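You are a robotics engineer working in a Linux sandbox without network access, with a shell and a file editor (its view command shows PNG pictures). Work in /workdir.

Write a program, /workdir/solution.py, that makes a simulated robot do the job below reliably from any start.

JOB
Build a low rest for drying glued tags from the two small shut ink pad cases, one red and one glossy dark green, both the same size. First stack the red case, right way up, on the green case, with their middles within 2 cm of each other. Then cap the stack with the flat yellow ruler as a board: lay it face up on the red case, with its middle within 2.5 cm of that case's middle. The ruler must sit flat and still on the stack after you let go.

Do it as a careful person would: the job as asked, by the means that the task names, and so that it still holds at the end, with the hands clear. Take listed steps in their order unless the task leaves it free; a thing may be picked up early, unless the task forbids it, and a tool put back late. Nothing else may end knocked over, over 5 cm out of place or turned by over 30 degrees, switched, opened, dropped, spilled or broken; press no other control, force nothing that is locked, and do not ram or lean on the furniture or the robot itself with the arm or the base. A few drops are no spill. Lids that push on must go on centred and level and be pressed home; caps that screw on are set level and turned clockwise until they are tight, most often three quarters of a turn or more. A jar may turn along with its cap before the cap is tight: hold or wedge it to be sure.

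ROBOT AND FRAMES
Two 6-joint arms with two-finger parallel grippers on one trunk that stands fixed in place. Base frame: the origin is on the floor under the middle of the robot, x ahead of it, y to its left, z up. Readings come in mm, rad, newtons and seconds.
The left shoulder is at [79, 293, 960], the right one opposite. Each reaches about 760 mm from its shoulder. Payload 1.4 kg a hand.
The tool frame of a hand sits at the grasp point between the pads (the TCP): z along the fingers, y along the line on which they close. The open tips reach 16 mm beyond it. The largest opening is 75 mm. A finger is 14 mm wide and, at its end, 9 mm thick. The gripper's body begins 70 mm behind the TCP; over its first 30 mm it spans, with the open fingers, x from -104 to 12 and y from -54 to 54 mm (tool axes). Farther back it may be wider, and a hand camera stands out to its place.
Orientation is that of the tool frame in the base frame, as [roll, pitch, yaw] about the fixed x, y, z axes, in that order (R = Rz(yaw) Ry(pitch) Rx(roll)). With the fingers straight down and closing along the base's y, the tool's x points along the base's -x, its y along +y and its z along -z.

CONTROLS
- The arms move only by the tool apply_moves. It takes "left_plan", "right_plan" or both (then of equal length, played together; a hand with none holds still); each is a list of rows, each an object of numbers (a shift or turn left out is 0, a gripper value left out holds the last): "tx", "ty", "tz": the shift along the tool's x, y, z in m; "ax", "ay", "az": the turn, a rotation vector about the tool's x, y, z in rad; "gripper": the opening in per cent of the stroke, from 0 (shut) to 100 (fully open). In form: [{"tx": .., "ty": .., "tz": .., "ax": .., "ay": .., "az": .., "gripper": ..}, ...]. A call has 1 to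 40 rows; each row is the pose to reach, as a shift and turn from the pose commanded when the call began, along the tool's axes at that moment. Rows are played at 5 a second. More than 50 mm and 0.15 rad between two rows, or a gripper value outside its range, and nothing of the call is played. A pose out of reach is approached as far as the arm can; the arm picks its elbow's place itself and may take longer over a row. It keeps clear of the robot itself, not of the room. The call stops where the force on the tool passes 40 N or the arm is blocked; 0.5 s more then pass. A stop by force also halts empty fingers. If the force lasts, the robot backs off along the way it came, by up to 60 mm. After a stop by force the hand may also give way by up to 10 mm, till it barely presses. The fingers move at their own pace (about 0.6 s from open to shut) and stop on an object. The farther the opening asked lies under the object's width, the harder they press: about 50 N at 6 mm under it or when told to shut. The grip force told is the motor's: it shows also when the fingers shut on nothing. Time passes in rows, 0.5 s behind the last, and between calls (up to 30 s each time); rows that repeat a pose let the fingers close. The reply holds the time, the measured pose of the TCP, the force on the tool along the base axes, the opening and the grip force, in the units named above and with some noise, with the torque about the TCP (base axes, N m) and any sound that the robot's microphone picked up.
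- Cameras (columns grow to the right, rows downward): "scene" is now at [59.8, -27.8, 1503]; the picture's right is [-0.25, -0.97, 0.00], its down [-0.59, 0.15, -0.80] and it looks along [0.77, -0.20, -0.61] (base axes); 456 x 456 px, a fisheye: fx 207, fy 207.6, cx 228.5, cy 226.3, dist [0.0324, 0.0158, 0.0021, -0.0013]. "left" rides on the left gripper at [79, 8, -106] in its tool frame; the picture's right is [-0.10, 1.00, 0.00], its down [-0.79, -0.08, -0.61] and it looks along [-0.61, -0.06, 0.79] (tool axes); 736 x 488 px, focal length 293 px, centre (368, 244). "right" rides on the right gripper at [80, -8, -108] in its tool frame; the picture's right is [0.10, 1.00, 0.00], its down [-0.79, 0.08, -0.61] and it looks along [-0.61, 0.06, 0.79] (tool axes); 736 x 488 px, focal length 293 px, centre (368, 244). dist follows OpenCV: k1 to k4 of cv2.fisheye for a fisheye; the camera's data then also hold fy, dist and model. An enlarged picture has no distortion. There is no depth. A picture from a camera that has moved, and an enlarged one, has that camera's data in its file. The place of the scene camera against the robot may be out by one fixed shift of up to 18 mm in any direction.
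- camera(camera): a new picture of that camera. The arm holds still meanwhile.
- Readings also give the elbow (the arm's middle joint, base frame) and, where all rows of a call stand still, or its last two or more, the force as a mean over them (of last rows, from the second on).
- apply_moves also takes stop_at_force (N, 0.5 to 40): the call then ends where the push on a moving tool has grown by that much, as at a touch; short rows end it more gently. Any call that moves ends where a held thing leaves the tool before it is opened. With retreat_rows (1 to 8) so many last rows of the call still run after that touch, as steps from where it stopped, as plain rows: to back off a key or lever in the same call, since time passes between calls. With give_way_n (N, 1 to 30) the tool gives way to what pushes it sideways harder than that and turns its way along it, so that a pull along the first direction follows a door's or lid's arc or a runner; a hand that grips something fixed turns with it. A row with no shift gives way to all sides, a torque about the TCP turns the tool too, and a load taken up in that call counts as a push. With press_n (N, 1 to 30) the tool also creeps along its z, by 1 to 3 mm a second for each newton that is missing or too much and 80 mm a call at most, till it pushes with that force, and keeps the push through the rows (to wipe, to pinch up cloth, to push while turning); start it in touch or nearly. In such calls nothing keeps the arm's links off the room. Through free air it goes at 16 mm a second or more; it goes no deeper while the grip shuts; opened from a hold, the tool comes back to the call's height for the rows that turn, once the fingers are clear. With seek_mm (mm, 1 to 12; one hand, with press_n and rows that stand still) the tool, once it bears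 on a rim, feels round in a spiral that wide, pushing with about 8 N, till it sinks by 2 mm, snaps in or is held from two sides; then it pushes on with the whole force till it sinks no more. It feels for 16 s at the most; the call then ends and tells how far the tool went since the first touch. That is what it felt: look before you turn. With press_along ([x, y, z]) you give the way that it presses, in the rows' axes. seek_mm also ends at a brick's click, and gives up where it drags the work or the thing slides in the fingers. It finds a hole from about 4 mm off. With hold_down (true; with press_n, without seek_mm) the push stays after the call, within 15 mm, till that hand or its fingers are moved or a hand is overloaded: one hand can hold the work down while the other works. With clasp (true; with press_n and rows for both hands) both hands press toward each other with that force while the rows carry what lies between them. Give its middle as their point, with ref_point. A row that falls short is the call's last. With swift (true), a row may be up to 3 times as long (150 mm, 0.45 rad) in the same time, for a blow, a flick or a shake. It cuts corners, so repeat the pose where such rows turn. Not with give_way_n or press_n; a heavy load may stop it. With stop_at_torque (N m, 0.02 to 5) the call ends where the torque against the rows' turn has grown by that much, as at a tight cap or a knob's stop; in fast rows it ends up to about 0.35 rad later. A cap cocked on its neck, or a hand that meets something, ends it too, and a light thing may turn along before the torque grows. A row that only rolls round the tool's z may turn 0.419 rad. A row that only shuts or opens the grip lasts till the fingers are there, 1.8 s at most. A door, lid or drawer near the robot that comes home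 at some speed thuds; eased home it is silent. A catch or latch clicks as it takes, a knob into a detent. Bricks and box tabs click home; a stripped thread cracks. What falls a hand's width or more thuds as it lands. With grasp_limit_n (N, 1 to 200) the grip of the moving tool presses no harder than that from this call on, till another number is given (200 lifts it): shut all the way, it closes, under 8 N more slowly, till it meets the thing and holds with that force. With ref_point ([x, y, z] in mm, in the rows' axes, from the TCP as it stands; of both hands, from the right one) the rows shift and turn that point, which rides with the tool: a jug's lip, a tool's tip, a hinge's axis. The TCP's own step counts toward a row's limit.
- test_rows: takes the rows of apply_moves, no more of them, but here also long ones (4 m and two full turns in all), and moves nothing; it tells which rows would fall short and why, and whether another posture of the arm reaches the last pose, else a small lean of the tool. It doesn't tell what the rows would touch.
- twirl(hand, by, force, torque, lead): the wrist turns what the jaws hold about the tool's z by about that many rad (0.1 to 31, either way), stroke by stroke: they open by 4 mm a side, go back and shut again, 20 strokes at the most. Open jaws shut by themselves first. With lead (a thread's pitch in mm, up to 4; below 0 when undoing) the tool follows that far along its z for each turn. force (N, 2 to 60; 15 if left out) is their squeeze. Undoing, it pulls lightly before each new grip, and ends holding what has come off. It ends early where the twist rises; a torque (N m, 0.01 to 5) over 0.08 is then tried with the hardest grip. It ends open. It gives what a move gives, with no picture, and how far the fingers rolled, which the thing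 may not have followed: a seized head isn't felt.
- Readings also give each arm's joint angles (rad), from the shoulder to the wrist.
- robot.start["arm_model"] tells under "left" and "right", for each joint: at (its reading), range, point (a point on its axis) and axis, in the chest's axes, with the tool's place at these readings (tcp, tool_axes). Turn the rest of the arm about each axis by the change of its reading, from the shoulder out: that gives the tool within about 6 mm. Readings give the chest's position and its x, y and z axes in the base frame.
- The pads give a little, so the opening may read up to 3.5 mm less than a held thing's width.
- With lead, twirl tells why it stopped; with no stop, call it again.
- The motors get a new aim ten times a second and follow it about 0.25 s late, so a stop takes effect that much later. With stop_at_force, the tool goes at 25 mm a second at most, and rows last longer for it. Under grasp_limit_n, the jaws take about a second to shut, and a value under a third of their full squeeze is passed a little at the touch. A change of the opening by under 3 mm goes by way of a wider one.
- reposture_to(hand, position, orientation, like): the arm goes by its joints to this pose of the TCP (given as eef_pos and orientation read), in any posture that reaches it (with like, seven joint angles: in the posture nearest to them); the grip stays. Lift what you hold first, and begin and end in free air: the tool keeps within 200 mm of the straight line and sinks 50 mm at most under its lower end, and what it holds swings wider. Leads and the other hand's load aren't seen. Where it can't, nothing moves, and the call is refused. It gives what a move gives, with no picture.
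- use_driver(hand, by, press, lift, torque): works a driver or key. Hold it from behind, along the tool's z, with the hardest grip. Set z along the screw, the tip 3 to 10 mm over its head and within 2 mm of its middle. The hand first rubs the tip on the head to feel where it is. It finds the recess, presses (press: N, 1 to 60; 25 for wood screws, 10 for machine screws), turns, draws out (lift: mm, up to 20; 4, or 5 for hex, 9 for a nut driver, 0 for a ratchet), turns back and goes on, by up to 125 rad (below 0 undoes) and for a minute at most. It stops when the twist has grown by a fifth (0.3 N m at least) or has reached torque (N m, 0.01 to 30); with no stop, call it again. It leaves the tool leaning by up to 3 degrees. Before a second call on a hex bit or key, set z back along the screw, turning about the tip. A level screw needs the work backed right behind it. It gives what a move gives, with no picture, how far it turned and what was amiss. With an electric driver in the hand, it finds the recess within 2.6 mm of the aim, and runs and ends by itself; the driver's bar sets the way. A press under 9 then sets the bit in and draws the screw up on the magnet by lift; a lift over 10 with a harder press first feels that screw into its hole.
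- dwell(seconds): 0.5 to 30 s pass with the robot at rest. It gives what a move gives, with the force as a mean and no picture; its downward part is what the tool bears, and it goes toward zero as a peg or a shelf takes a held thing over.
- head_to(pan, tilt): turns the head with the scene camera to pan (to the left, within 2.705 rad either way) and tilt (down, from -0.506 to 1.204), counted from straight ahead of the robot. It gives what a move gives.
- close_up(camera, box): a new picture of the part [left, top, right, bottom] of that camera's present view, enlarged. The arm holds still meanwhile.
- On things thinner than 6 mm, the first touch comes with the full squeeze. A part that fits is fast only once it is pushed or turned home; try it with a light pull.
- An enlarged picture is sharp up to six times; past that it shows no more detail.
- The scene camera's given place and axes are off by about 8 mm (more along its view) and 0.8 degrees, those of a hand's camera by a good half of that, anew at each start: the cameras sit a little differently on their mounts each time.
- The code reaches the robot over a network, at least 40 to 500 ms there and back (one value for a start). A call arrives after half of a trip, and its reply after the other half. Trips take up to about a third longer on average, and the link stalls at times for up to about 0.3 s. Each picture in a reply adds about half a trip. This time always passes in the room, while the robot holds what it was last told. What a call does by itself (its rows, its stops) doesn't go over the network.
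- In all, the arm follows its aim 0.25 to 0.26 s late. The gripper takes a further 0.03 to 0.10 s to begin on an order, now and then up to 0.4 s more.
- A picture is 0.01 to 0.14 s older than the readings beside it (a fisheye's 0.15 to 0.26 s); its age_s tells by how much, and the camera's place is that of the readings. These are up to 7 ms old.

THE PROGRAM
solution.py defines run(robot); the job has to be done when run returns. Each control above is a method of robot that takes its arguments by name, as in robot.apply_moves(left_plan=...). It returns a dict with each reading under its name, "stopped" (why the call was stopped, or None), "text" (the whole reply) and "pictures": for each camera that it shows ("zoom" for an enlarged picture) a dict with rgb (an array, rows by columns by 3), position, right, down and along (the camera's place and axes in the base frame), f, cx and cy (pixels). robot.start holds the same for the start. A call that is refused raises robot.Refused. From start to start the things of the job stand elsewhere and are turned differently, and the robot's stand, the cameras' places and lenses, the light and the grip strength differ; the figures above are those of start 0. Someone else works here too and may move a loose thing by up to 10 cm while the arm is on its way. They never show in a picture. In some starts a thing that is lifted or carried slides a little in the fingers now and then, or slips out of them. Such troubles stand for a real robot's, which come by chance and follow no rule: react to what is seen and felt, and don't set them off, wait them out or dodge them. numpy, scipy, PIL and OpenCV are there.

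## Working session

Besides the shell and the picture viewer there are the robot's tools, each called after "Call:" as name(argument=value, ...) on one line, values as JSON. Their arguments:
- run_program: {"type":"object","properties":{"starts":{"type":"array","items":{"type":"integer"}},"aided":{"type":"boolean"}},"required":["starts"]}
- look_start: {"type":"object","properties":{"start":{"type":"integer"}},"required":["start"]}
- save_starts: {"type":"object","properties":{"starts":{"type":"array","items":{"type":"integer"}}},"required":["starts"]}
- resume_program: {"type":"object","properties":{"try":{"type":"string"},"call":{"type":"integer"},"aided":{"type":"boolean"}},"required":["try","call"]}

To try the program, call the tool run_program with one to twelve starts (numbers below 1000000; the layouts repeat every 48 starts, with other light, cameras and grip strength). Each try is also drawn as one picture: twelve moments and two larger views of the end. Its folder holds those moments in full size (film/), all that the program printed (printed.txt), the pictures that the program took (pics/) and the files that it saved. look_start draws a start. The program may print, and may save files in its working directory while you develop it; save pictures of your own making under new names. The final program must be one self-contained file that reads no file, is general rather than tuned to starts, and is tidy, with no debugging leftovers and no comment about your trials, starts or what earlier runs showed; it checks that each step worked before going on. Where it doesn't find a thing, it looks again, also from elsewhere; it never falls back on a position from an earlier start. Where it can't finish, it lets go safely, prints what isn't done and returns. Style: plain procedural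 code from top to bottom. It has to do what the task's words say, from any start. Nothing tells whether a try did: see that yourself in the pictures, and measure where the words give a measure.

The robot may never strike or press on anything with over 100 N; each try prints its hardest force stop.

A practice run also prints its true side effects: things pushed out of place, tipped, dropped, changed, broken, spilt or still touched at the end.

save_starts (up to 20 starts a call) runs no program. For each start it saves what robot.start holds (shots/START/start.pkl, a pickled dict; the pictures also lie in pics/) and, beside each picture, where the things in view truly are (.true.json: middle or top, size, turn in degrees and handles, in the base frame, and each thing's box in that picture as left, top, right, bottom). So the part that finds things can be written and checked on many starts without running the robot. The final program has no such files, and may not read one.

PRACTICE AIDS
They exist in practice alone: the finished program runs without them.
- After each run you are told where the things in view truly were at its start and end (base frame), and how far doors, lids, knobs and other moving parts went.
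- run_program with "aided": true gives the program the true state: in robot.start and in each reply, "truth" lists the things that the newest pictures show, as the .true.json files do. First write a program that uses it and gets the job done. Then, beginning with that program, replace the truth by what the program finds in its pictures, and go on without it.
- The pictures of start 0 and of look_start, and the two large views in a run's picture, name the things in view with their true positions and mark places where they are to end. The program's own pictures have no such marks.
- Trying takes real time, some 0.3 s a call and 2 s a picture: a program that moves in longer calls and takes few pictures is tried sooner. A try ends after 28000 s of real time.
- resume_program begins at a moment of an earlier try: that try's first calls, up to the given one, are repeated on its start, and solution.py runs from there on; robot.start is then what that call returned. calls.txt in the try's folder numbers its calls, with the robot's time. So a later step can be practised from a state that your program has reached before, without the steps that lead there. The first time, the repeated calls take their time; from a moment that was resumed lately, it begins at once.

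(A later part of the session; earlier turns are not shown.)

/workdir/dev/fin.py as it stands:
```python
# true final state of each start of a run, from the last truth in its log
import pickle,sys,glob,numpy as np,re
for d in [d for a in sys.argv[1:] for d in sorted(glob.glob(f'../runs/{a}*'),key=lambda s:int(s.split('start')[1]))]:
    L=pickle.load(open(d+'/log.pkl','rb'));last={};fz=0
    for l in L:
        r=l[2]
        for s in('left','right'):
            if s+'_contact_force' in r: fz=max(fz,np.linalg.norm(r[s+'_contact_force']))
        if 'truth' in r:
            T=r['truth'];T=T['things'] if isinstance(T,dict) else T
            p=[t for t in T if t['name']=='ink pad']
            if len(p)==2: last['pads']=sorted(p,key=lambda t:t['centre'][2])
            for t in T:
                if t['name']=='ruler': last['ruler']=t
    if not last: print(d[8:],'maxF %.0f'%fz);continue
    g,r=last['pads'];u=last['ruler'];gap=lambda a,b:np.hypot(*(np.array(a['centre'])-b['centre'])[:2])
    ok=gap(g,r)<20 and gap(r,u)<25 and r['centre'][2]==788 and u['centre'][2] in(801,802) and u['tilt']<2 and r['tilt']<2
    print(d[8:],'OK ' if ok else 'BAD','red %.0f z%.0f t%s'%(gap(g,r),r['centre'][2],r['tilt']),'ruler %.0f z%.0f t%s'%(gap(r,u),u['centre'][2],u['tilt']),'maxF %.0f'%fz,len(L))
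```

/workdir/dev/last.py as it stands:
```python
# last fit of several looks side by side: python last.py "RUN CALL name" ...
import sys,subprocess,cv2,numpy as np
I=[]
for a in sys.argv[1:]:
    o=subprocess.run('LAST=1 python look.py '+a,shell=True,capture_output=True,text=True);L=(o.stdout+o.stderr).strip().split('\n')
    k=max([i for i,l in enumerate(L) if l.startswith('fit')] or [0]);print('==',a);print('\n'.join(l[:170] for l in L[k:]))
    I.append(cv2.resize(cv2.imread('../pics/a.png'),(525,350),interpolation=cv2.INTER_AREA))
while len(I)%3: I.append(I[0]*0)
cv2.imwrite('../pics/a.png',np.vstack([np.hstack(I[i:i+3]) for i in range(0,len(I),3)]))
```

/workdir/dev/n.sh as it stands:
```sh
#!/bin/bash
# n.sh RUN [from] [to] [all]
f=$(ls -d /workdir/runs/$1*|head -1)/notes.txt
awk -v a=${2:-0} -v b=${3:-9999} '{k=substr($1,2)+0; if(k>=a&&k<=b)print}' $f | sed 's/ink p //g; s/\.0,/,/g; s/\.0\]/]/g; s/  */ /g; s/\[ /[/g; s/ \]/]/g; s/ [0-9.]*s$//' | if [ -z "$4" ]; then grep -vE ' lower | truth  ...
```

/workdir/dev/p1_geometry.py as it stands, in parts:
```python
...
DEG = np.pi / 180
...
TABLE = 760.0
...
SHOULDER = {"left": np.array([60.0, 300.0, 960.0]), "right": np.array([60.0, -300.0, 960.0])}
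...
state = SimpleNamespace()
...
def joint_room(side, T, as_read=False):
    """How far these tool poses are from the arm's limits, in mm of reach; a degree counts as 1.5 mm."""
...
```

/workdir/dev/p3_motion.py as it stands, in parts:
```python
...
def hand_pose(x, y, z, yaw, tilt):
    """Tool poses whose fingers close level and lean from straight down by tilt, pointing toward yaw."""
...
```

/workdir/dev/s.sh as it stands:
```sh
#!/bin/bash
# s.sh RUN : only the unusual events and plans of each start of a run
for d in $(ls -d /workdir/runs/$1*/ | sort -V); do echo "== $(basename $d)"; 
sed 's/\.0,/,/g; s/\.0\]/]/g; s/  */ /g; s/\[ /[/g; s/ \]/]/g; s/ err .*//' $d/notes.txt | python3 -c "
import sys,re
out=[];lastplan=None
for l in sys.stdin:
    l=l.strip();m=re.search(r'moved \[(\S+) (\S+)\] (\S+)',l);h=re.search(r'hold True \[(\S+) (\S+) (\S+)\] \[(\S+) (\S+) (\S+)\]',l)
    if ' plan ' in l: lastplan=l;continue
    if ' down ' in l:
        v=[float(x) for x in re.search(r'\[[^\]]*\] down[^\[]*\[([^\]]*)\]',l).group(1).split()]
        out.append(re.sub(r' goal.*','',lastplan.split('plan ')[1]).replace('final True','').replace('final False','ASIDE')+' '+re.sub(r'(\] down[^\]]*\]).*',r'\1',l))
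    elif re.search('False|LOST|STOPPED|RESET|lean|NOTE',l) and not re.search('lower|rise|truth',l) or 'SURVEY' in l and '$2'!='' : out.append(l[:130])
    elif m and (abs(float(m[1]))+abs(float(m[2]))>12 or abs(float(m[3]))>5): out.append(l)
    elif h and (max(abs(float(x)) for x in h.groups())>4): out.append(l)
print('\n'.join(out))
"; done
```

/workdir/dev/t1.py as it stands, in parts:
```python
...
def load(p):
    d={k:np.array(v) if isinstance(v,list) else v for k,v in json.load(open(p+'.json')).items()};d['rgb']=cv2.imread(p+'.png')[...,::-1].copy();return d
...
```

Call:
run_program(starts=[10,16,17,18,19,20,22,23], aided=true)

```text
start 10: the program ran to its end; ended at 129 s after 111 calls; force stops 0; side effects: none; picture: runs/019_start10/film.png
truly, at the start (base frame, mm): ink pad middle [512.0, -6.0, 768.0], turned 82.0 degrees; ink pad middle [671.0, -173.0, 768.0], turned 46.0 degrees; ruler middle [346.0, 110.0, 761.0], turned 11.0 degrees; red ink pad lid middle [514.0, -6.0, 778.0], turned to -0.0 degrees (shut 0.0, open 150.0); card scrap middle [410.0, 361.0, 760.0], turned -31.0 degrees; black card strip middle [529.0, 282.0, 760.0]; green ink pad lid middle [673.0, -175.0, 778.0], turned to -0.0 degrees (shut 0.0, open 150.0)
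truly, at the end (base frame, mm): ink pad middle [681.0, -175.0, 788.0], turned 12.0 degrees; ink pad middle [671.0, -173.0, 768.0], turned 46.0 degrees; ruler middle [678.0, -177.0, 801.0], turned 13.0 degrees; gift tag middle [301.0, 470.0, 760.0], turned 53.0 degrees; gift tag middle [240.0, 523.0, 760.0], turned 40.0 degrees; journal card middle [385.0, 541.0, 760.0], turned -49.0 degrees; card scrap middle [410.0, 361.0, 760.0], turned -31.0 degrees; journal card middle [322.0, 612.0, 760.0], turned -40.0 degrees; gift tag middle [191.0, 587.0, 760.0], turned 57.0 degrees; corner rounder lever middle [517.0, 510.0, 809.0], turned to -0.0 degrees (shut 0.0, open 16.0); corner rounder middle [506.0, 499.0, 783.0], turned -45.0 degrees; journal card middle [247.0, 672.0, 760.0], turned -52.0 degrees; rubber stamp middle [467.0, 629.0, 773.0], turned -41.0 degrees; rubber stamp middle [414.0, 682.0, 773.0], turned -50.0 degrees; black card strip middle [529.0, 282.0, 760.0]; pencil middle [364.0, 810.0, 764.0], turned 47.0 degrees
truly, parts that move: red ink pad lid turns from 0 (shut) to 150 (open) degrees: -0 at the start, -0 to -0 on the way, -0 at the end; green ink pad lid turns from 0 (shut) to 150 (open) degrees: -0 at the start, -0 to -0 on the way, -0 at the end; corner rounder lever turns from 0 (shut) to 16 (open) degrees: -0 at the start, -0 to -0 on the way, -0 at the end; embosser lever turns from 0 (shut) to 28 (open) degrees: -0 at the start, -0 to -0 on the way, -0 at the end; corner rounder punch slides from 0 (shut) to 7 (open) mm: -0 at the start, -0 to -0 on the way, -0 at the end; punch pliers handle turns from 0 (shut) to 19 (open) degrees: -0 at the start, -0 to -0 on the way, -0 at the end
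The red case lies on the green one, and the ruler on top.

start 16: the program ran to its end; ended at 11 s after 8 calls; force stops 0; side effects: none; picture: runs/019_start16/film.png
truly, at the start (base frame, mm): ink pad middle [555.0, -77.0, 768.0], turned 25.0 degrees; ink pad middle [759.0, -141.0, 768.0], turned -128.0 degrees; ruler middle [382.0, 105.0, 761.0], turned -127.0 degrees; black card strip middle [529.0, 282.0, 760.0]; card scrap middle [410.0, 361.0, 760.0], turned -31.0 degrees; patterned paper strip middle [601.0, 245.0, 761.0]; red ink pad lid middle [556.0, -79.0, 778.0], turned to -0.0 degrees (shut 0.0, open 150.0); gift tag middle [301.0, 470.0, 760.0], turned 53.0 degrees; white chenille tie middle [654.0, 393.0, 777.0]; corner rounder lever middle [517.0, 510.0, 809.0], turned to -0.0 degrees (shut 0.0, open 16.0); finished flipbook cover middle [668.0, 394.0, 772.0], turned to -0.0 degrees (shut 0.0, open 160.0); corner rounder middle [506.0, 499.0, 783.0], turned -45.0 degrees; finished flipbook middle [677.0, 387.0, 768.0], turned -45.0 degrees; finished flipbook flap middle [695.0, 381.0, 770.0], turned to -0.0 degrees (shut -8.0, open 150.0)
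truly, at the end (base frame, mm): ink pad middle [555.0, -77.0, 768.0], turned 25.0 degrees; ink pad middle [759.0, -141.0, 768.0], turned -128.0 degrees; ruler middle [382.0, 105.0, 761.0], turned -127.0 degrees; gift tag middle [301.0, 470.0, 760.0], turned 53.0 degrees; gift tag middle [240.0, 523.0, 760.0], turned 40.0 degrees; journal card middle [385.0, 541.0, 760.0], turned -49.0 degrees; card scrap middle [410.0, 361.0, 760.0], turned -31.0 degrees; journal card middle [322.0, 612.0, 760.0], turned -40.0 degrees; gift tag middle [191.0, 587.0, 760.0], turned 57.0 degrees; corner rounder lever middle [517.0, 510.0, 809.0], turned to -0.0 degrees (shut 0.0, open 16.0); corner rounder middle [506.0, 499.0, 783.0], turned -45.0 degrees; journal card middle [247.0, 672.0, 760.0], turned -52.0 degrees; rubber stamp middle [414.0, 682.0, 773.0], turned -50.0 degrees; black card strip middle [529.0, 282.0, 760.0]; patterned paper strip middle [601.0, 245.0, 761.0]; finished flipbook cover middle [668.0, 394.0, 772.0], turned to -0.0 degrees (shut 0.0, open 160.0)
truly, parts that move: red ink pad lid turns from 0 (shut) to 150 (open) degrees: -0 at the start, -0 to -0 on the way, -0 at the end; corner rounder lever turns from 0 (shut) to 16 (open) degrees: -0 at the start, -0 to -0 on the way, -0 at the end; finished flipbook cover turns from 0 (shut) to 160 (open) degrees: -0 at the start, -0 to -0 on the way, -0 at the end; finished flipbook flap turns from -8 (shut) to 150 (open) degrees: -0 at the start, -0 to -0 on the way, -0 at the end
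Not done: could not lay the red case on the green case.

start 17: the program ran to its end; ended at 312 s after 224 calls; force stops 0; side effects: none; picture: runs/019_start17/film.png
truly, at the start (base frame, mm): ink pad middle [496.0, 1.0, 768.0], turned 81.0 degrees; ink pad middle [602.0, -66.0, 768.0], turned 67.0 degrees; ruler middle [532.0, 137.0, 761.0], turned 131.0 degrees; red ink pad lid middle [498.0, 0.0, 778.0], turned to -0.0 degrees (shut 0.0, open 150.0); green ink pad lid middle [604.0, -67.0, 778.0], turned to -0.0 degrees (shut 0.0, open 150.0); card scrap middle [481.0, 361.0, 760.0], turned -31.0 degrees; black card strip middle [599.0, 282.0, 760.0]; gift tag middle [371.0, 470.0, 760.0], turned 53.0 degrees; gift tag middle [311.0, 523.0, 760.0], turned 40.0 degrees
truly, at the end (base frame, mm): ink pad middle [605.0, -66.0, 788.0], turned 145.0 degrees; ink pad middle [602.0, -66.0, 768.0], turned 68.0 degrees; ruler middle [608.0, -67.0, 801.0], turned 146.0 degrees; gift tag middle [311.0, 523.0, 760.0], turned 40.0 degrees; gift tag middle [371.0, 470.0, 760.0], turned 53.0 degrees; gift tag middle [262.0, 587.0, 760.0], turned 57.0 degrees; journal card middle [456.0, 541.0, 760.0], turned -49.0 degrees; journal card middle [392.0, 612.0, 760.0], turned -40.0 degrees; card scrap middle [481.0, 361.0, 760.0], turned -31.0 degrees; journal card middle [318.0, 672.0, 760.0], turned -52.0 degrees; corner rounder lever middle [587.0, 510.0, 809.0], turned to -0.0 degrees (shut 0.0, open 16.0); corner rounder middle [576.0, 499.0, 783.0], turned -45.0 degrees; rubber stamp middle [537.0, 629.0, 773.0], turned -41.0 degrees
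truly, parts that move: red ink pad lid turns from 0 (shut) to 150 (open) degrees: -0 at the start, -0 to -0 on the way, -0 at the end; green ink pad lid turns from 0 (shut) to 150 (open) degrees: -0 at the start, -0 to -0 on the way, -0 at the end; corner rounder lever turns from 0 (shut) to 16 (open) degrees: -0 at the start, -0 to -0 on the way, -0 at the end; corner rounder punch slides from 0 (shut) to 7 (open) mm: -0 at the start, -0 to -0 on the way, -0 at the end; punch pliers handle turns from 0 (shut) to 19 (open) degrees: -0 at the start, -0 to -0 on the way, -0 at the end; finished flipbook cover turns from 0 (shut) to 160 (open) degrees: -0 at the start, -0 to -0 on the way, -0 at the end; closure flap turns from 0 (shut) to 178 (open) degrees: 163 at the start, 163 to 163 on the way, 163 at the end; white flipbook page turns from 0 (shut) to 125 (open) degrees: -0 at the start, -0 to -0 on the way, -0 at the end
The red case lies on the green one, and the ruler on top.

start 18: the program ran to its end; ended at 131 s after 117 calls; force stops 0; side effects: none; picture: runs/019_start18/film.png
truly, at the start (base frame, mm): ink pad middle [397.0, -86.0, 768.0], turned 138.0 degrees; ink pad middle [532.0, -148.0, 768.0], turned 50.0 degrees; ruler middle [351.0, 110.0, 761.0], turned -145.0 degrees; red ink pad lid middle [398.0, -84.0, 778.0], turned to -0.0 degrees (shut 0.0, open 150.0); green ink pad lid middle [533.0, -150.0, 778.0], turned to -0.0 degrees (shut 0.0, open 150.0); card scrap middle [375.0, 325.0, 760.0], turned -31.0 degrees; black card strip middle [493.0, 246.0, 760.0]; patterned paper strip middle [566.0, 210.0, 761.0]; gift tag middle [265.0, 435.0, 760.0], turned 53.0 degrees; white chenille tie middle [593.0,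 348.0, 763.0]; corner rounder lever middle [481.0, 474.0, 809.0], turned to -0.0 degrees (shut 0.0, open 16.0); white chenille tie middle [619.0, 358.0, 777.0]; corner rounder middle [470.0, 463.0, 783.0], turned -45.0 degrees
truly, at the end (base frame, mm): ink pad middle [536.0, -154.0, 788.0], turned -159.0 degrees; ink pad middle [532.0, -148.0, 768.0], turned 50.0 degrees; ruler middle [535.0, -153.0, 801.0], turned -164.0 degrees; gift tag middle [265.0, 435.0, 760.0], turned 53.0 degrees; journal card middle [350.0, 506.0, 760.0], turned -49.0 degrees; gift tag middle [205.0, 488.0, 760.0], turned 40.0 degrees; corner rounder lever middle [481.0, 474.0, 809.0], turned to -0.0 degrees (shut 0.0, open 16.0); journal card middle [286.0, 576.0, 760.0], turned -40.0 degrees; card scrap middle [375.0, 325.0, 760.0], turned -31.0 degrees; gift tag middle [156.0, 552.0, 760.0], turned 57.0 degrees; corner rounder middle [470.0, 463.0, 783.0], turned -45.0 degrees; rubber stamp middle [431.0, 594.0, 773.0], turned -41.0 degrees; journal card middle [212.0, 636.0, 760.0], turned -52.0 degrees; rubber stamp middle [378.0, 647.0, 773.0], turned -50.0 degrees; pencil middle [329.0, 774.0, 764.0], turned 47.0 degrees; pencil middle [297.0, 792.0, 764.0], turned 43.0 degrees
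truly, parts that move: red ink pad lid turns from 0 (shut) to 150 (open) degrees: -0 at the start, -0 to -0 on the way, -0 at the end; green ink pad lid turns from 0 (shut) to 150 (open) degrees: -0 at the start, -0 to -0 on the way, -0 at the end; corner rounder lever turns from 0 (shut) to 16 (open) degrees: -0 at the start, -0 to -0 on the way, -0 at the end; finished flipbook cover turns from 0 (shut) to 160 (open) degrees: -0 at the start, -0 to -0 on the way, -0 at the end; punch pliers handle turns from 0 (shut) to 19 (open) degrees: -0 at the start, -0 to -0 on the way, -0 at the end
The red case lies on the green one, and the ruler on top.

start 19: the program ran to its end; ended at 231 s after 172 calls; force stops 0; side effects: none; picture: runs/019_start19/film.png
truly, at the start (base frame, mm): ink pad middle [302.0, 36.0, 768.0], turned -117.0 degrees; ink pad middle [591.0, -25.0, 768.0], turned -151.0 degrees; ruler middle [368.0, 177.0, 761.0], turned -62.0 degrees; red ink pad lid middle [300.0, 37.0, 778.0], turned to -0.0 degrees (shut 0.0, open 150.0); black card strip middle [458.0, 282.0, 760.0]; card scrap middle [339.0, 361.0, 760.0], turned -31.0 degrees; patterned paper strip middle [531.0, 245.0, 761.0]; green ink pad lid middle [590.0, -24.0, 778.0], turned to -0.0 degrees (shut 0.0, open 150.0); white chenille tie middle [557.0, 383.0, 763.0]; gift tag middle [230.0, 470.0, 760.0], turned 53.0 degrees; white chenille tie middle [584.0, 393.0, 777.0]; corner rounder lever middle [446.0, 510.0, 809.0], turned to -0.0 degrees (shut 0.0, open 16.0); finished flipbook cover middle [597.0, 394.0, 772.0], turned to -0.0 degrees (shut 0.0, open 160.0); corner rounder middle [435.0, 499.0, 783.0], turned -45.0 degrees; finished flipbook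 middle [607.0, 387.0, 768.0], turned -45.0 degrees; finished flipbook flap middle [624.0, 381.0, 770.0], turned to -0.0 degrees (shut -8.0, open 150.0)
truly, at the end (base frame, mm): ink pad middle [594.0, -24.0, 788.0], turned -151.0 degrees; ink pad middle [591.0, -25.0, 768.0], turned -151.0 degrees; ruler middle [580.0, -16.0, 801.0], turned -30.0 degrees; gift tag middle [230.0, 470.0, 760.0], turned 53.0 degrees; corner rounder lever middle [446.0, 510.0, 809.0], turned to -0.0 degrees (shut 0.0, open 16.0); journal card middle [315.0, 541.0, 760.0], turned -49.0 degrees; card scrap middle [339.0, 361.0, 760.0], turned -31.0 degrees; gift tag middle [170.0, 523.0, 760.0], turned 40.0 degrees; corner rounder middle [435.0, 499.0, 783.0], turned -45.0 degrees; journal card middle [251.0, 612.0, 760.0], turned -40.0 degrees; rubber stamp middle [396.0, 629.0, 773.0], turned -41.0 degrees; rubber stamp middle [343.0, 682.0, 773.0], turned -50.0 degrees; embosser lever middle [578.0, 641.0, 834.0], turned to -0.0 degrees (shut 0.0, open 28.0); finished flipbook cover middle [597.0, 394.0, 772.0], turned to -0.0 degrees (shut 0.0, open 160.0); patterned paper strip middle [531.0, 245.0, 761.0]; finished flipbook middle [607.0, 387.0, 768.0], turned -45.0 degrees
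truly, parts that move: red ink pad lid turns from 0 (shut) to 150 (open) degrees: -0 at the start, -0 to -0 on the way, -0 at the end; green ink pad lid turns from 0 (shut) to 150 (open) degrees: -0 at the start, -0 to -0 on the way, -0 at the end; corner rounder lever turns from 0 (shut) to 16 (open) degrees: -0 at the start, -0 to -0 on the way, -0 at the end; finished flipbook cover turns from 0 (shut) to 160 (open) degrees: -0 at the start, -0 to -0 on the way, -0 at the end; finished flipbook flap turns from -8 (shut) to 150 (open) degrees: -0 at the start, -0 to -0 on the way, -0 at the end; corner rounder punch slides from 0 (shut) to 7 (open) mm: -0 at the start, -0 to -0 on the way, -0 at the end; punch pliers handle turns from 0 (shut) to 19 (open) degrees: -0 at the start, -0 to -0 on the way, -0 at the end; embosser lever turns from 0 (shut) to 28 (open) degrees: -0 at the start, -0 to -0 on the way, -0 at the end
The red case lies on the green one, and the ruler on top.

start 20: the program ran to its end; ended at 334 s after 212 calls; force stops 0; side effects: none; picture: runs/019_start20/film.png
truly, at the start (base frame, mm): ink pad middle [382.0, -31.0, 768.0], turned 179.0 degrees; ink pad middle [629.0, -177.0, 768.0], turned -9.0 degrees; ruler middle [471.0, 106.0, 761.0], turned 122.0 degrees; red ink pad lid middle [382.0, -29.0, 778.0], turned to -0.0 degrees (shut 0.0, open 150.0); card scrap middle [375.0, 325.0, 760.0], turned -31.0 degrees; black card strip middle [493.0, 246.0, 760.0]; patterned paper strip middle [566.0, 210.0, 761.0]; gift tag middle [265.0, 435.0, 760.0], turned 53.0 degrees; green ink pad lid middle [629.0, -179.0, 778.0], turned to -0.0 degrees (shut 0.0, open 150.0); white chenille tie middle [592.0,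 348.0, 763.0]; corner rounder lever middle [481.0, 474.0, 809.0], turned to -0.0 degrees (shut 0.0, open 16.0); white chenille tie middle [619.0, 358.0, 777.0]; corner rounder middle [470.0, 463.0, 783.0], turned -45.0 degrees; journal card middle [350.0, 506.0, 760.0], turned -49.0 degrees
truly, at the end (base frame, mm): ink pad middle [632.0, -177.0, 788.0], turned -167.0 degrees; ink pad middle [628.0, -179.0, 768.0], turned -7.0 degrees; ruler middle [635.0, -184.0, 801.0], turned 143.0 degrees; gift tag middle [265.0, 435.0, 760.0], turned 53.0 degrees; journal card middle [350.0, 506.0, 760.0], turned -49.0 degrees; gift tag middle [205.0, 488.0, 760.0], turned 40.0 degrees; corner rounder lever middle [481.0, 474.0, 809.0], turned to -0.0 degrees (shut 0.0, open 16.0); card scrap middle [375.0, 325.0, 760.0], turned -31.0 degrees; journal card middle [286.0, 576.0, 760.0], turned -40.0 degrees; corner rounder middle [470.0, 463.0, 783.0], turned -45.0 degrees; rubber stamp middle [431.0, 594.0, 773.0], turned -41.0 degrees; rubber stamp middle [378.0, 647.0, 773.0], turned -50.0 degrees; journal card middle [212.0, 636.0, 760.0], turned -52.0 degrees; pencil middle [328.0, 774.0, 764.0], turned 47.0 degrees; finished flipbook cover middle [633.0, 358.0, 772.0], turned to -0.0 degrees (shut 0.0, open 160.0); patterned paper strip middle [566.0, 210.0, 761.0]
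truly, parts that move: red ink pad lid turns from 0 (shut) to 150 (open) degrees: -0 at the start, -0 to 44.8 on the way, -0 at the end; green ink pad lid turns from 0 (shut) to 150 (open) degrees: -0 at the start, -0 to -0 on the way, -0 at the end; corner rounder lever turns from 0 (shut) to 16 (open) degrees: -0 at the start, -0 to -0 on the way, -0 at the end; embosser lever turns from 0 (shut) to 28 (open) degrees: -0 at the start, -0 to -0 on the way, -0 at the end; finished flipbook cover turns from 0 (shut) to 160 (open) degrees: -0 at the start, -0 to -0 on the way, -0 at the end; upper embosser die slides from 0 (shut) to 8 (open) mm: -0 at the start, -0 to -0 on the way, -0 at the end; punch pliers handle turns from 0 (shut) to 19 (open) degrees: -0 at the start, -0 to -0 on the way, -0 at the end; corner rounder punch slides from 0 (shut) to 7 (open) mm: -0 at the start, -0 to -0 on the way, -0 at the end
The red case lies on the green one, and the ruler on top.

start 22: the program ran to its end; ended at 123 s after 112 calls; force stops 0; side effects: none; picture: runs/019_start22/film.png
truly, at the start (base frame, mm): ink pad middle [499.0, -113.0, 768.0], turned 170.0 degrees; ruler middle [363.0, 166.0, 761.0], turned -154.0 degrees; card scrap middle [410.0, 361.0, 760.0], turned -31.0 degrees; red ink pad lid middle [500.0, -111.0, 778.0], turned to -0.0 degrees (shut 0.0, open 150.0); patterned paper strip middle [601.0, 245.0, 761.0]; gift tag middle [300.0, 470.0, 760.0], turned 53.0 degrees
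truly, at the end (base frame, mm): ink pad middle [702.0, -173.0, 788.0], turned -170.0 degrees; ink pad middle [697.0, -172.0, 768.0], turned 35.0 degrees; ruler middle [706.0, -173.0, 801.0], turned -169.0 degrees; gift tag middle [300.0, 470.0, 760.0], turned 53.0 degrees; gift tag middle [240.0, 523.0, 760.0], turned 40.0 degrees; journal card middle [385.0, 541.0, 760.0], turned -49.0 degrees; card scrap middle [410.0, 361.0, 760.0], turned -31.0 degrees; journal card middle [321.0, 612.0, 760.0], turned -40.0 degrees; gift tag middle [191.0, 587.0, 760.0], turned 57.0 degrees; corner rounder lever middle [516.0, 510.0, 809.0], turned to -0.0 degrees (shut 0.0, open 16.0); corner rounder middle [505.0, 499.0, 783.0], turned -45.0 degrees; journal card middle [247.0, 672.0, 760.0], turned -52.0 degrees; rubber stamp middle [466.0, 630.0, 773.0], turned -41.0 degrees; rubber stamp middle [413.0, 683.0, 773.0], turned -50.0 degrees; pencil middle [364.0, 810.0, 764.0], turned 47.0 degrees; embosser lever middle [648.0, 642.0, 834.0], turned to -0.0 degrees (shut 0.0, open 28.0)
truly, parts that move: red ink pad lid turns from 0 (shut) to 150 (open) degrees: -0 at the start, -0 to -0 on the way, -0 at the end; corner rounder lever turns from 0 (shut) to 16 (open) degrees: -0 at the start, -0 to -0 on the way, -0 at the end; embosser lever turns from 0 (shut) to 28 (open) degrees: -0 at the start, -0 to -0 on the way, -0 at the end; green ink pad lid turns from 0 (shut) to 150 (open) degrees: -0 at the start, -0 to -0 on the way, -0 at the end; punch pliers handle turns from 0 (shut) to 19 (open) degrees: -0 at the start, -0 to -0 on the way, -0 at the end; corner rounder punch slides from 0 (shut) to 7 (open) mm: -0 at the start, -0 to -0 on the way, -0 at the end
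The red case lies on the green one, and the ruler on top.

start 23: the program ran to its end; ended at 149 s after 121 calls; force stops 0; side effects: none; picture: runs/019_start23/film.png
truly, at the start (base frame, mm): ink pad middle [476.0, 1.0, 768.0], turned 144.0 degrees; ink pad middle [655.0, -138.0, 768.0], turned 74.0 degrees; ruler middle [424.0, 132.0, 761.0], turned 62.0 degrees; red ink pad lid middle [477.0, 2.0, 778.0], turned to -0.0 degrees (shut 0.0, open 150.0); card scrap middle [481.0, 361.0, 760.0], turned -31.0 degrees; black card strip middle [599.0, 282.0, 760.0]; green ink pad lid middle [657.0, -138.0, 778.0], turned to -0.0 degrees (shut 0.0, open 150.0); gift tag middle [371.0, 470.0, 760.0], turned 53.0 degrees; patterned paper strip middle [672.0, 245.0, 761.0]; journal card middle [456.0, 541.0, 760.0], turned -49.0 degrees; corner rounder lever middle [587.0, 510.0, 809.0], turned to -0.0 degrees (shut 0.0, open 16.0); white chenille tie middle [699.0, 383.0, 763.0]; corner rounder middle [576.0, 499.0, 783.0], turned -45.0 degrees
truly, at the end (base frame, mm): ink pad middle [659.0, -138.0, 788.0], turned -166.0 degrees; ink pad middle [656.0, -138.0, 768.0], turned 74.0 degrees; ruler middle [663.0, -137.0, 801.0], turned 15.0 degrees; gift tag middle [311.0, 523.0, 760.0], turned 40.0 degrees; gift tag middle [371.0, 470.0, 760.0], turned 53.0 degrees; gift tag middle [262.0, 587.0, 760.0], turned 57.0 degrees; journal card middle [456.0, 541.0, 760.0], turned -49.0 degrees; journal card middle [392.0, 612.0, 760.0], turned -40.0 degrees; card scrap middle [481.0, 361.0, 760.0], turned -31.0 degrees; journal card middle [318.0, 672.0, 760.0], turned -52.0 degrees; corner rounder lever middle [587.0, 510.0, 809.0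], turned to -0.0 degrees (shut 0.0, open 16.0); corner rounder middle [576.0, 499.0, 783.0], turned -45.0 degrees; rubber stamp middle [537.0, 629.0, 773.0], turned -41.0 degrees
truly, parts that move: red ink pad lid turns from 0 (shut) to 150 (open) degrees: -0 at the start, -0 to -0 on the way, -0 at the end; green ink pad lid turns from 0 (shut) to 150 (open) degrees: -0 at the start, -0 to -0 on the way, -0 at the end; corner rounder lever turns from 0 (shut) to 16 (open) degrees: -0 at the start, -0 to -0 on the way, -0 at the end; punch pliers handle turns from 0 (shut) to 19 (open) degrees: -0 at the start, -0 to -0 on the way, -0 at the end; corner rounder punch slides from 0 (shut) to 7 (open) mm: -0 at the start, -0 to -0 on the way, -0 at the end
The red case lies on the green one, and the ruler on top.
```

```bash
cd /workdir/dev; python fin.py 019; ./s.sh 019 | grep -v " down False True \| down True True \| down True \[\| down False \[" | cut -c1-120
```

```text
019_start10 OK  red 10 z788 t0 ruler 4 z801 t0 maxF 14 112
019_start16 BAD red 214 z768 t0 ruler 450 z761 t0 maxF 7 9
019_start17 OK  red 3 z788 t0 ruler 3 z801 t0 maxF 14 225
019_start18 OK  red 7 z788 t0 ruler 1 z801 t0 maxF 9 118
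019_start19 OK  red 3 z788 t0 ruler 16 z801 t0 maxF 18 173
019_start20 OK  red 4 z788 t0 ruler 8 z801 t0 maxF 16 213
019_start22 OK  red 5 z788 t0 ruler 4 z801 t0 maxF 12 113
019_start23 OK  red 3 z788 t0 ruler 4 z801 t0 maxF 14 122
== 019_start10
[88] look right red False
== 019_start16

== 019_start17
[30] STOPPED stopped in row 4 (right hand): the held thing left the tool; the commanded pose is now the measured one
[30] AIM RESET 66.91
[30] LOST 0.00
[47] look left red False
[53] look left red False
[55] look left red False
[61] look scene red True [466.4 72.9 760.] 116 moved [85.5 -10.8] -1.6
[77] STOPPED stopped in row 5 (left hand): the held thing left the tool; the commanded pose is now the measured one
[77] AIM RESET 69.47
[77] LOST 0.10
[110] STOPPED stopped in row 10 (right hand): the held thing left the tool; the commanded pose is now the measured one
[110] AIM RESET 33.74
[110] LOST 0.00
[196] look left red False
== 019_start18
[12] look right red True [461.2 -74.7 760.] 142 moved [-58.3 -46.5] 3.9
== 019_start19
[81] STOPPED stopped in row 6 (left hand): the held thing left the tool; the commanded pose is now the measured one
[81] AIM RESET 68.03
[81] LOST 0.10
[116] STOPPED stopped in row 5 (left hand): the held thing left the tool; the commanded pose is now the measured one
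[116] AIM RESET 34.11
[116] LOST 0.00
== 019_start20
[31] hold True [2.8 7.4 5.8] [12.8 -18.9 9.2] red sunk -2.8
[33] hold True [-5.4 -0.8 -1.5] [-1. -2.4 0.7] red sunk -1.4
[35] hold True [-8.4 -0.4 1.9] [-9.8 9.2 -5.4] red sunk -2.8
[43] hold True [7. -6.1 -15.9] [-4.1 5.8 -2.7] red sunk 13.2
[82] hold True [-0.5 -0.3 -10.7] [0.3 -0.7 0.9] red sunk 10.8
[82] NOTE loose 10.77
[189] look left red False
[200] hold True [0.6 -0.2 -4.5] [-0.3 -3.8 -0.1] ruler sunk 1.5
== 019_start22
[12] look right red True [493.2 -84.7 760.] 163 moved [11.3 -51.2] -6.3
[32] hold True [-0.3 -2.7 3.6] [-2.1 5.3 4.4] red sunk -3.0
[34] hold True [2. 3.1 -3.4] [1.6 -5.9 -4.6] red sunk 0.1
[89] look right red False
== 019_start23
[63] look right ruler False
[69] look right ruler True [488.6 139.7 760.] 61 moved [26.2 -52.7] -0.7
[98] look right red False
```

```bash
cd /workdir/dev; cat > far.py <<'P'
import pickle,sys,glob,copy,json
exec(open('p1_geometry.py').read()+open('p2_vision.py').read()+open('p3_motion.py').read()+open('p4_plan.py').read())
np.set_printoptions(suppress=True,linewidth=200,precision=1)
state.error={'left':np.zeros(7),'right':np.zeros(7)}
o=[]
for s in range(32):
    T=[t for f in glob.glob(f'../shots/{s}/pics/*.true.json') for t in (lambda j:j['things'] if isinstance(j,dict) else j)(json.load(open(f)))]
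    g=[t for t in T if t['name']=='green ink pad lid'];r=[t for t in T if t['name']=='red ink pad lid'];u=[t for t in T if t['name']=='ruler']
    f=lambda t:min(np.linalg.norm(np.array(t[0]['centre'][:2])-S[:2]) for S in SHOULDER.values()) if t else 0
    o.append((round(f(g)),s,round(f(r)),round(f(u))))
print(sorted(o)[::-1])
for tilt in (40,45,50,55,60,70,80):
    d=np.arange(500,800);T=hand_pose(60+d,-300,TABLE+35,0,tilt*DEG+0*d);print(tilt,d[joint_room('right',T)>2].max(),end=' | ')
print()
d='../runs/019_start16';S=pickle.load(open(d+'/snap.pkl','rb'));print({k:v[:3,3] for k,v in S[-1][4].items()})
P
python far.py
```

```text
[(695, 4, 563, 410), (689, 0, 494, 508), (682, 14, 526, 409), (668, 9, 496, 520), (662, 15, 594, 337), (658, 24, 555, 393), (642, 13, 488, 547), (632, 7, 409, 454), (629, 28, 429, 333), (627, 12, 520, 470), (626, 10, 541, 343), (622, 26, 460, 397), (622, 11, 458, 323), (619, 23, 513, 401), (598, 19, 356, 332), (596, 29, 648, 491), (592, 17, 531, 499), (582, 20, 421, 454), (562, 27, 466, 365), (554, 1, 451, 471), (525, 5, 590, 445), (520, 2, 515, 342), (496, 18, 401, 348), (0, 31, 422, 321), (0, 30, 454, 481), (0, 25, 489, 487), (0, 22, 479, 331), (0, 21, 601, 462), (0, 16, 543, 376), (0, 8, 464, 517), (0, 6, 478, 428), (0, 3, 535, 319)]
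40 652 | 45 671 | 50 689 | 55 705 | 60 720 | 70 743 | 80 757 | 
{'ruler': array([400.6, 117.2, 760. ]), 'red': array([572.4, -66.4, 760. ]), 'green': array([ 776.7, -131. ,  760. ])}
```

```bash
cd /workdir/dev; for r in ../runs/01[789]*; do echo -n "$(basename $r | sed s/_start/./) $(grep SURVEY $r/notes.txt | tail -1 | sed 's/.*gaps //') $(python fin.py $(basename $r)| head -1 | awk '{print $4,$8}'); "; done; echo; ./n.sh 019_start10 28 52 all | grep -vE ' rise | lower ' | cut -c1-130;  ./n.sh 019_start19 122 170 all | grep -vE ' rise | lower |face' | cut -c1-130
```

```text
017.0 [6.2, 10.9] 8 9; 017.15 [1.8, 8.0] 2 9; 017.21 [5.6, 4.2] 4 5; 017.30 [1.3, 9.2] 1 9; 017.4 [3.3, 2.4] 3 2; 017.8 [3.6, 4.2] 3 4; 018.10 [8.9, 1.6] 10 266; 018.11 [3.0, 3.3] 4 3; 018.12 [4.1, 3.1] 4 3; 018.13 [4.4, 3.1] 4 3; 018.14 [2.3, 4.8] 3 4; 018.4 [3.0, 0.2] 4 1; 018.7 [1.6, 2.2] 2 2; 018.9 [3.6, 6.9] 3 6; 019.10 [9.7, 3.4] 10 4; 019.16 [214.3, 251.4] 214 450; 019.17 [2.8, 2.0] 3 3; 019.18 [6.9, 1.8] 7 1; 019.19 [3.3, 17.6] 3 16; 019.20 [5.0, 7.6] 4 8; 019.22 [5.0, 4.5] 5 4; 019.23 [3.5, 3.8] 3 4; 
[31] truth [511, -6, 803] 82.0 1 | [671, -173, 768] 46.0 0 | ruler [346, 110, 761] 11.0 0
[31] hold True [0.1 -0.1 0.1] [-0.2 -0.1 -0.2] red sunk -0.1
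[31] plan right cost 0.0 tilt 40 back 1 final True goal [680.7 -180.3 780.] 11
[33] truth [690, -247, 833] 12.0 1 | [671, -173, 768] 46.0 0 | ruler [346, 110, 761] 11.0 0
[33] hold True [-0.8 -0.8 0.2] [-0.3 0.2 -1.3] red sunk -0.3
[33] look right green True [679.1 -178.5 760.] 46 moved [0.2 2.4] -0.4 err [0.3 2.3 0.9 -0.7] [17.2 -3.6 -2.]
[33] plan right cost 0.0 tilt 40 back 0 final True goal [679.1 -178.5 780.] 11
[35] truth [670, -178, 801] 12.0 1 | [671, -173, 768] 46.0 0 | ruler [346, 110, 761] 11.0 0
[35] hold True [0.7 0.8 -0.3] [0.4 0.1 1.2] red sunk 0.0
[35] look right green True [683.6 -177.6 760.] 46 moved [3.8 -2.6] -0.1 err [0.1 2.5 1. -1.1] [15. -2. 1.]
[45] down True [-2.3 -0.1 -3.6]
[47] truth [681, -174, 789] 11.0 1 | [671, -173, 768] 46.0 0 | ruler [346, 110, 761] 11.0 0
[47] hold True [0.4 0. -0.1] [0. -0.1 0.2] red sunk 0.1
[123] truth [594, -24, 788] -151.0 0 | [591, -25, 768] -151.0 0 | ruler [411, 123, 761] -54.0 0
[123] look left ruler True [413.6 108.2 760.] 125 moved [0. -0.5] -0.5 err [0.3 -0.3 -0.7 1.3] [-0.4 -11. -4.2]
[123] plan left cost 0.5 tilt 40 back 12 final True goal [597. -39.2 800.] 149
[125] truth [594, -24, 788] -151.0 0 | [591, -25, 768] -151.0 0 | ruler [411, 123, 761] -54.0 0
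[125] look left ruler True [412.6 107.6 760.] 126 moved [0. 1.2] 0.4 err [0.2 0.5 -0.7 1.2] [-1. -5.7 -3.8]
[137] truth [594, -24, 788] -151.0 0 | [591, -25, 768] -151.0 0 | ruler [411, 123, 761] -54.0 0
[137] look left ruler True [412.8 107.7 760.] 126 moved [-0. -0.2] 0.0 err [0.2 0.5 -0.6 1.2] [-1.4 -5.4 -3.6]
[138] down True True [0.5 -0. -0.2] [-0.1 0.4 0.4]
[139] width 32.40
[140] truth [594, -24, 788] -151.0 0 | [591, -25, 768] -151.0 0 | ruler [415, 118, 762] -54.0 1
[140] hold True [0. 0.6 -2.1] [0. -1.5 -0.1] ruler sunk 1.8
[145] truth [594, -24, 788] -151.0 0 | [591, -25, 768] -151.0 0 | ruler [414, 119, 830] -54.0 2
[145] hold True [0. -0.2 0.4] [-0. -1.4 -0.] ruler sunk -0.7
[145] plan left cost 0.0 tilt 43 back 13 final True goal [597. -39.2 800.] 149
[147] truth [594, -24, 788] -151.0 0 | [591, -25, 768] -151.0 0 | ruler [551, -91, 841] -31.0 1
[147] hold True [0.1 -0.4 -0.1] [-0. 0. 0.3] ruler sunk -0.6
[147] look left red True [594.5 -32.7 780.] 30 moved [1.1 6.9] 0.6 err [0.3 0.7 -0.9 1.9] [1.5 -12. -5.4]
[147] plan left cost 0.0 tilt 43 back 12 final True goal [594.5 -32.7 800.] 150
[149] truth [594, -24, 788] -151.0 0 | [591, -25, 768] -151.0 0 | ruler [580, -22, 825] -30.0 0
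[149] hold True [-0.1 0. -0.1] [-0. 0. 0.] ruler sunk -0.6
[149] look left red True [593.1 -29.4 780.] 30 moved [0.4 3.6] 0.4 err [0.2 0.9 -0.9 2.] [2.9 -13.8 -6.2]
[158] down False [-0.5 0.6 0.1]
[160] truth [594, -24, 788] -151.0 0 | [591, -25, 768] -151.0 0 | ruler [580, -16, 802] -30.0 0
[160] hold True [0. 0.1 0.6] [0. 0.3 -0.] ruler sunk -1.1
[167] truth [594, -24, 788] -151.0 0 | [591, -25, 768] -151.0 0 | ruler [580, -16, 801] -30.0 0
[167] look left ruler True [586.9 -27.5 800.] 150 moved [6.9 1.2] 0.2 err [0.2 0.5 -1.2 1.8] [2.2 -14. -7.5]
```

```bash
cd /workdir/dev; ./n.sh 019_start20 24 100 all | grep -vE ' rise | lower |face' | sed 's/ | ruler[^|]*//; s/ err .*//' | cut -c1-130; python last.py "019_start20 31 held" "019_start20 35 held" "019_start20 43 held" "019_start22 32 held" "019_start10 33 green" "019_start10 35 green"| cut -c1-120
```

```text
[24] truth [382, -31, 768] 179.0 0 | [629, -177, 768] -9.0 0
[24] look right red True [377.9 -17. 760.] -1 moved [0.8 -0.5] 0.0
[24] down False True [0.4 -1.4 2.2] [-1.4 -1.4 -1.7]
[25] width 55.30
[26] truth [382, -32, 768] 179.0 0 | [629, -177, 768] -9.0 0
[26] hold True [0.4 -0.1 0.6] [0.2 0.1 0.3] red sunk -0.6
[31] truth [380, -37, 780] 179.0 28 | [629, -177, 768] -9.0 0| red i [380, -29, 803] 28.3 
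[31] hold True [2.8 7.4 5.8] [12.8 -18.9 9.2] red sunk -2.8
[31] plan right cost 1.1 tilt 11 back 4 final True goal [623.7 -162.1 780.] 101
[33] truth [577, -166, 866] -91.0 63 | [629, -177, 768] -9.0 0| red i [555, -159, 888] 44.8 
[33] hold True [-5.4 -0.8 -1.5] [-1. -2.4 0.7] red sunk -1.4
[33] look right green True [628.4 -165.5 760.] 172 moved [-5.2 2.6] 0.5
[33] plan right cost 2.1 tilt 8 back -1 final True goal [624.6 -166.4 780.] 122
[35] truth [638, -170, 805] -69.0 22 | [628, -179, 768] -7.0 0
[35] hold True [-8.4 -0.4 1.9] [-9.8 9.2 -5.4] red sunk -2.8
[35] look right green True [624.2 -166.1 760.] 173 moved [4.1 1.3] 1.2
[36] down True [-6.9 -7.4 -31.4]
[40] plan right cost 3.2 tilt 16 back -9 final False goal [460. -120. 760.] 45
[43] truth [480, -134, 774] -138.0 8 | [628, -179, 768] -7.0 0| red i [479, -131, 785] 2.2 
[43] hold True [7. -6.1 -15.9] [-4.1 5.8 -2.7] red sunk 13.2
[47] down True [-2.8 -2. -1.3]
[49] truth [465, -133, 768] -135.0 0 | [628, -179, 768] -7.0 0
[49] hold True [0.2 -0. -0.1] [-0. 0.2 -0.1] red sunk 13.3
[56] truth [465, -133, 768] -135.0 0 | [628, -179, 768] -7.0 0
[56] look right red True [460.1 -118.8 760.] 45 moved [0.6 -0.2] -0.1
[61] look scene ruler True [465.2 120. 760.] 121 moved [0.3 0.5] -0.0
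[62] look scene red True [460.3 -119.5 760.] 45 moved [-0.4 -0.5] -0.0
[62] SURVEY [] gaps [169.3, 240]
[62] plan right cost 0.2 tilt 28 back 0 final True goal [623.2 -165.6 780.] 13
[64] truth [465, -133, 768] -135.0 0 | [628, -179, 768] -7.0 0
[64] look right red True [460.1 -118.2 760.] 45 moved [0.8 1.1] 0.1
[64] plan right cost 0.2 tilt 28 back 4 final True goal [624.1 -165.2 780.] 13
[66] truth [465, -133, 768] -135.0 0 | [628, -179, 768] -7.0 0
[66] look right red True [460.1 -117.9 760.] 45 moved [0.2 0.2] 0.1
[75] truth [465, -133, 768] -135.0 0 | [628, -179, 768] -7.0 0
[75] look right red True [460.4 -118. 760.] 45 moved [0.2 -0.2] -0.1
[75] down False True [-0.5 -0.4 -0.6] [0.8 0. 0.3]
[76] width 55.30
[77] truth [466, -133, 768] -135.0 0 | [628, -179, 768] -7.0 0
[77] hold True [0.1 -0.1 1.] [0.1 0. 0.3] red sunk -1.0
[82] truth [470, -137, 781] -134.0 28 | [628, -179, 768] -7.0 0| red i [464, -132, 803] 28.2 
[82] hold True [-0.5 -0.3 -10.7] [0.3 -0.7 0.9] red sunk 10.8
[82] NOTE loose 10.77
[82] plan right cost 0.0 tilt 28 back 3 final False goal [460.4 -118. 760.] 45
[84] truth [475, -137, 780] -135.0 26 | [628, -179, 768] -7.0 0| red i [469, -132, 802] 25.3 
[84] hold True [0.4 0. -0.2] [0. -0.1 -0.1] red sunk 10.9
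== 019_start20 31 held
fit [] [-0. -0. -0.]
   red [-4.4  7.3 13.3] -4.8 4 7 like 0.24 merit 0.00 0 top[ 0.5 -0.6] top:no col[3.9 0.2] dar[-5.  -0.6] top[ 0.4 -0.1]
held True
== 019_start20 35 held
fit [] [0. 0. 0.]
   red [ 9.   4.4 11.4] -2.3 4 7 like 0.57 merit 0.00 0 top:no top:no col[0.5 0.1] dar[ 0.5 -0.6] top[ 1.1 -0.5] dar:no 
held True
== 019_start20 43 held
fit [] [ 0.  0. -0.]
   red [ 6.4 -0.6 29. ] -1.1 7 7 like 0.71 merit 0.96 [0.7400000095367432, 0.9200000166893005] top[ 0.  -0.1] top[-0.3  
held True
== 019_start22 32 held
fit [] [-0. -0. -0.]
   red [-2.5  3.1 18.5] 177.8 6 7 like 0.50 merit 0.82 [0.3700000047683716, 0.7699999809265137] col[0.4 0.7] dar[-0.4 -0
held True
== 019_start10 33 green
fit [ 0.3  2.3  0.9 -0.7] [17.2 -3.6 -2. ]
   green [ 679.1 -178.5  760. ] 45.7 7 7 like 0.57 merit 0.90 [0.5899999737739563, 0.8100000023841858] top[0.  0.5] top[
locate True
== 019_start10 35 green
fit [ 0.1  2.5  1.  -1.1] [15. -2.  1.]
   green [ 683.6 -177.6  760. ] 45.6 5 6 like 0.31 merit 0.89 [0.5400000214576721, 0.9399999976158142] top:- col[-0.4  0
locate True
```

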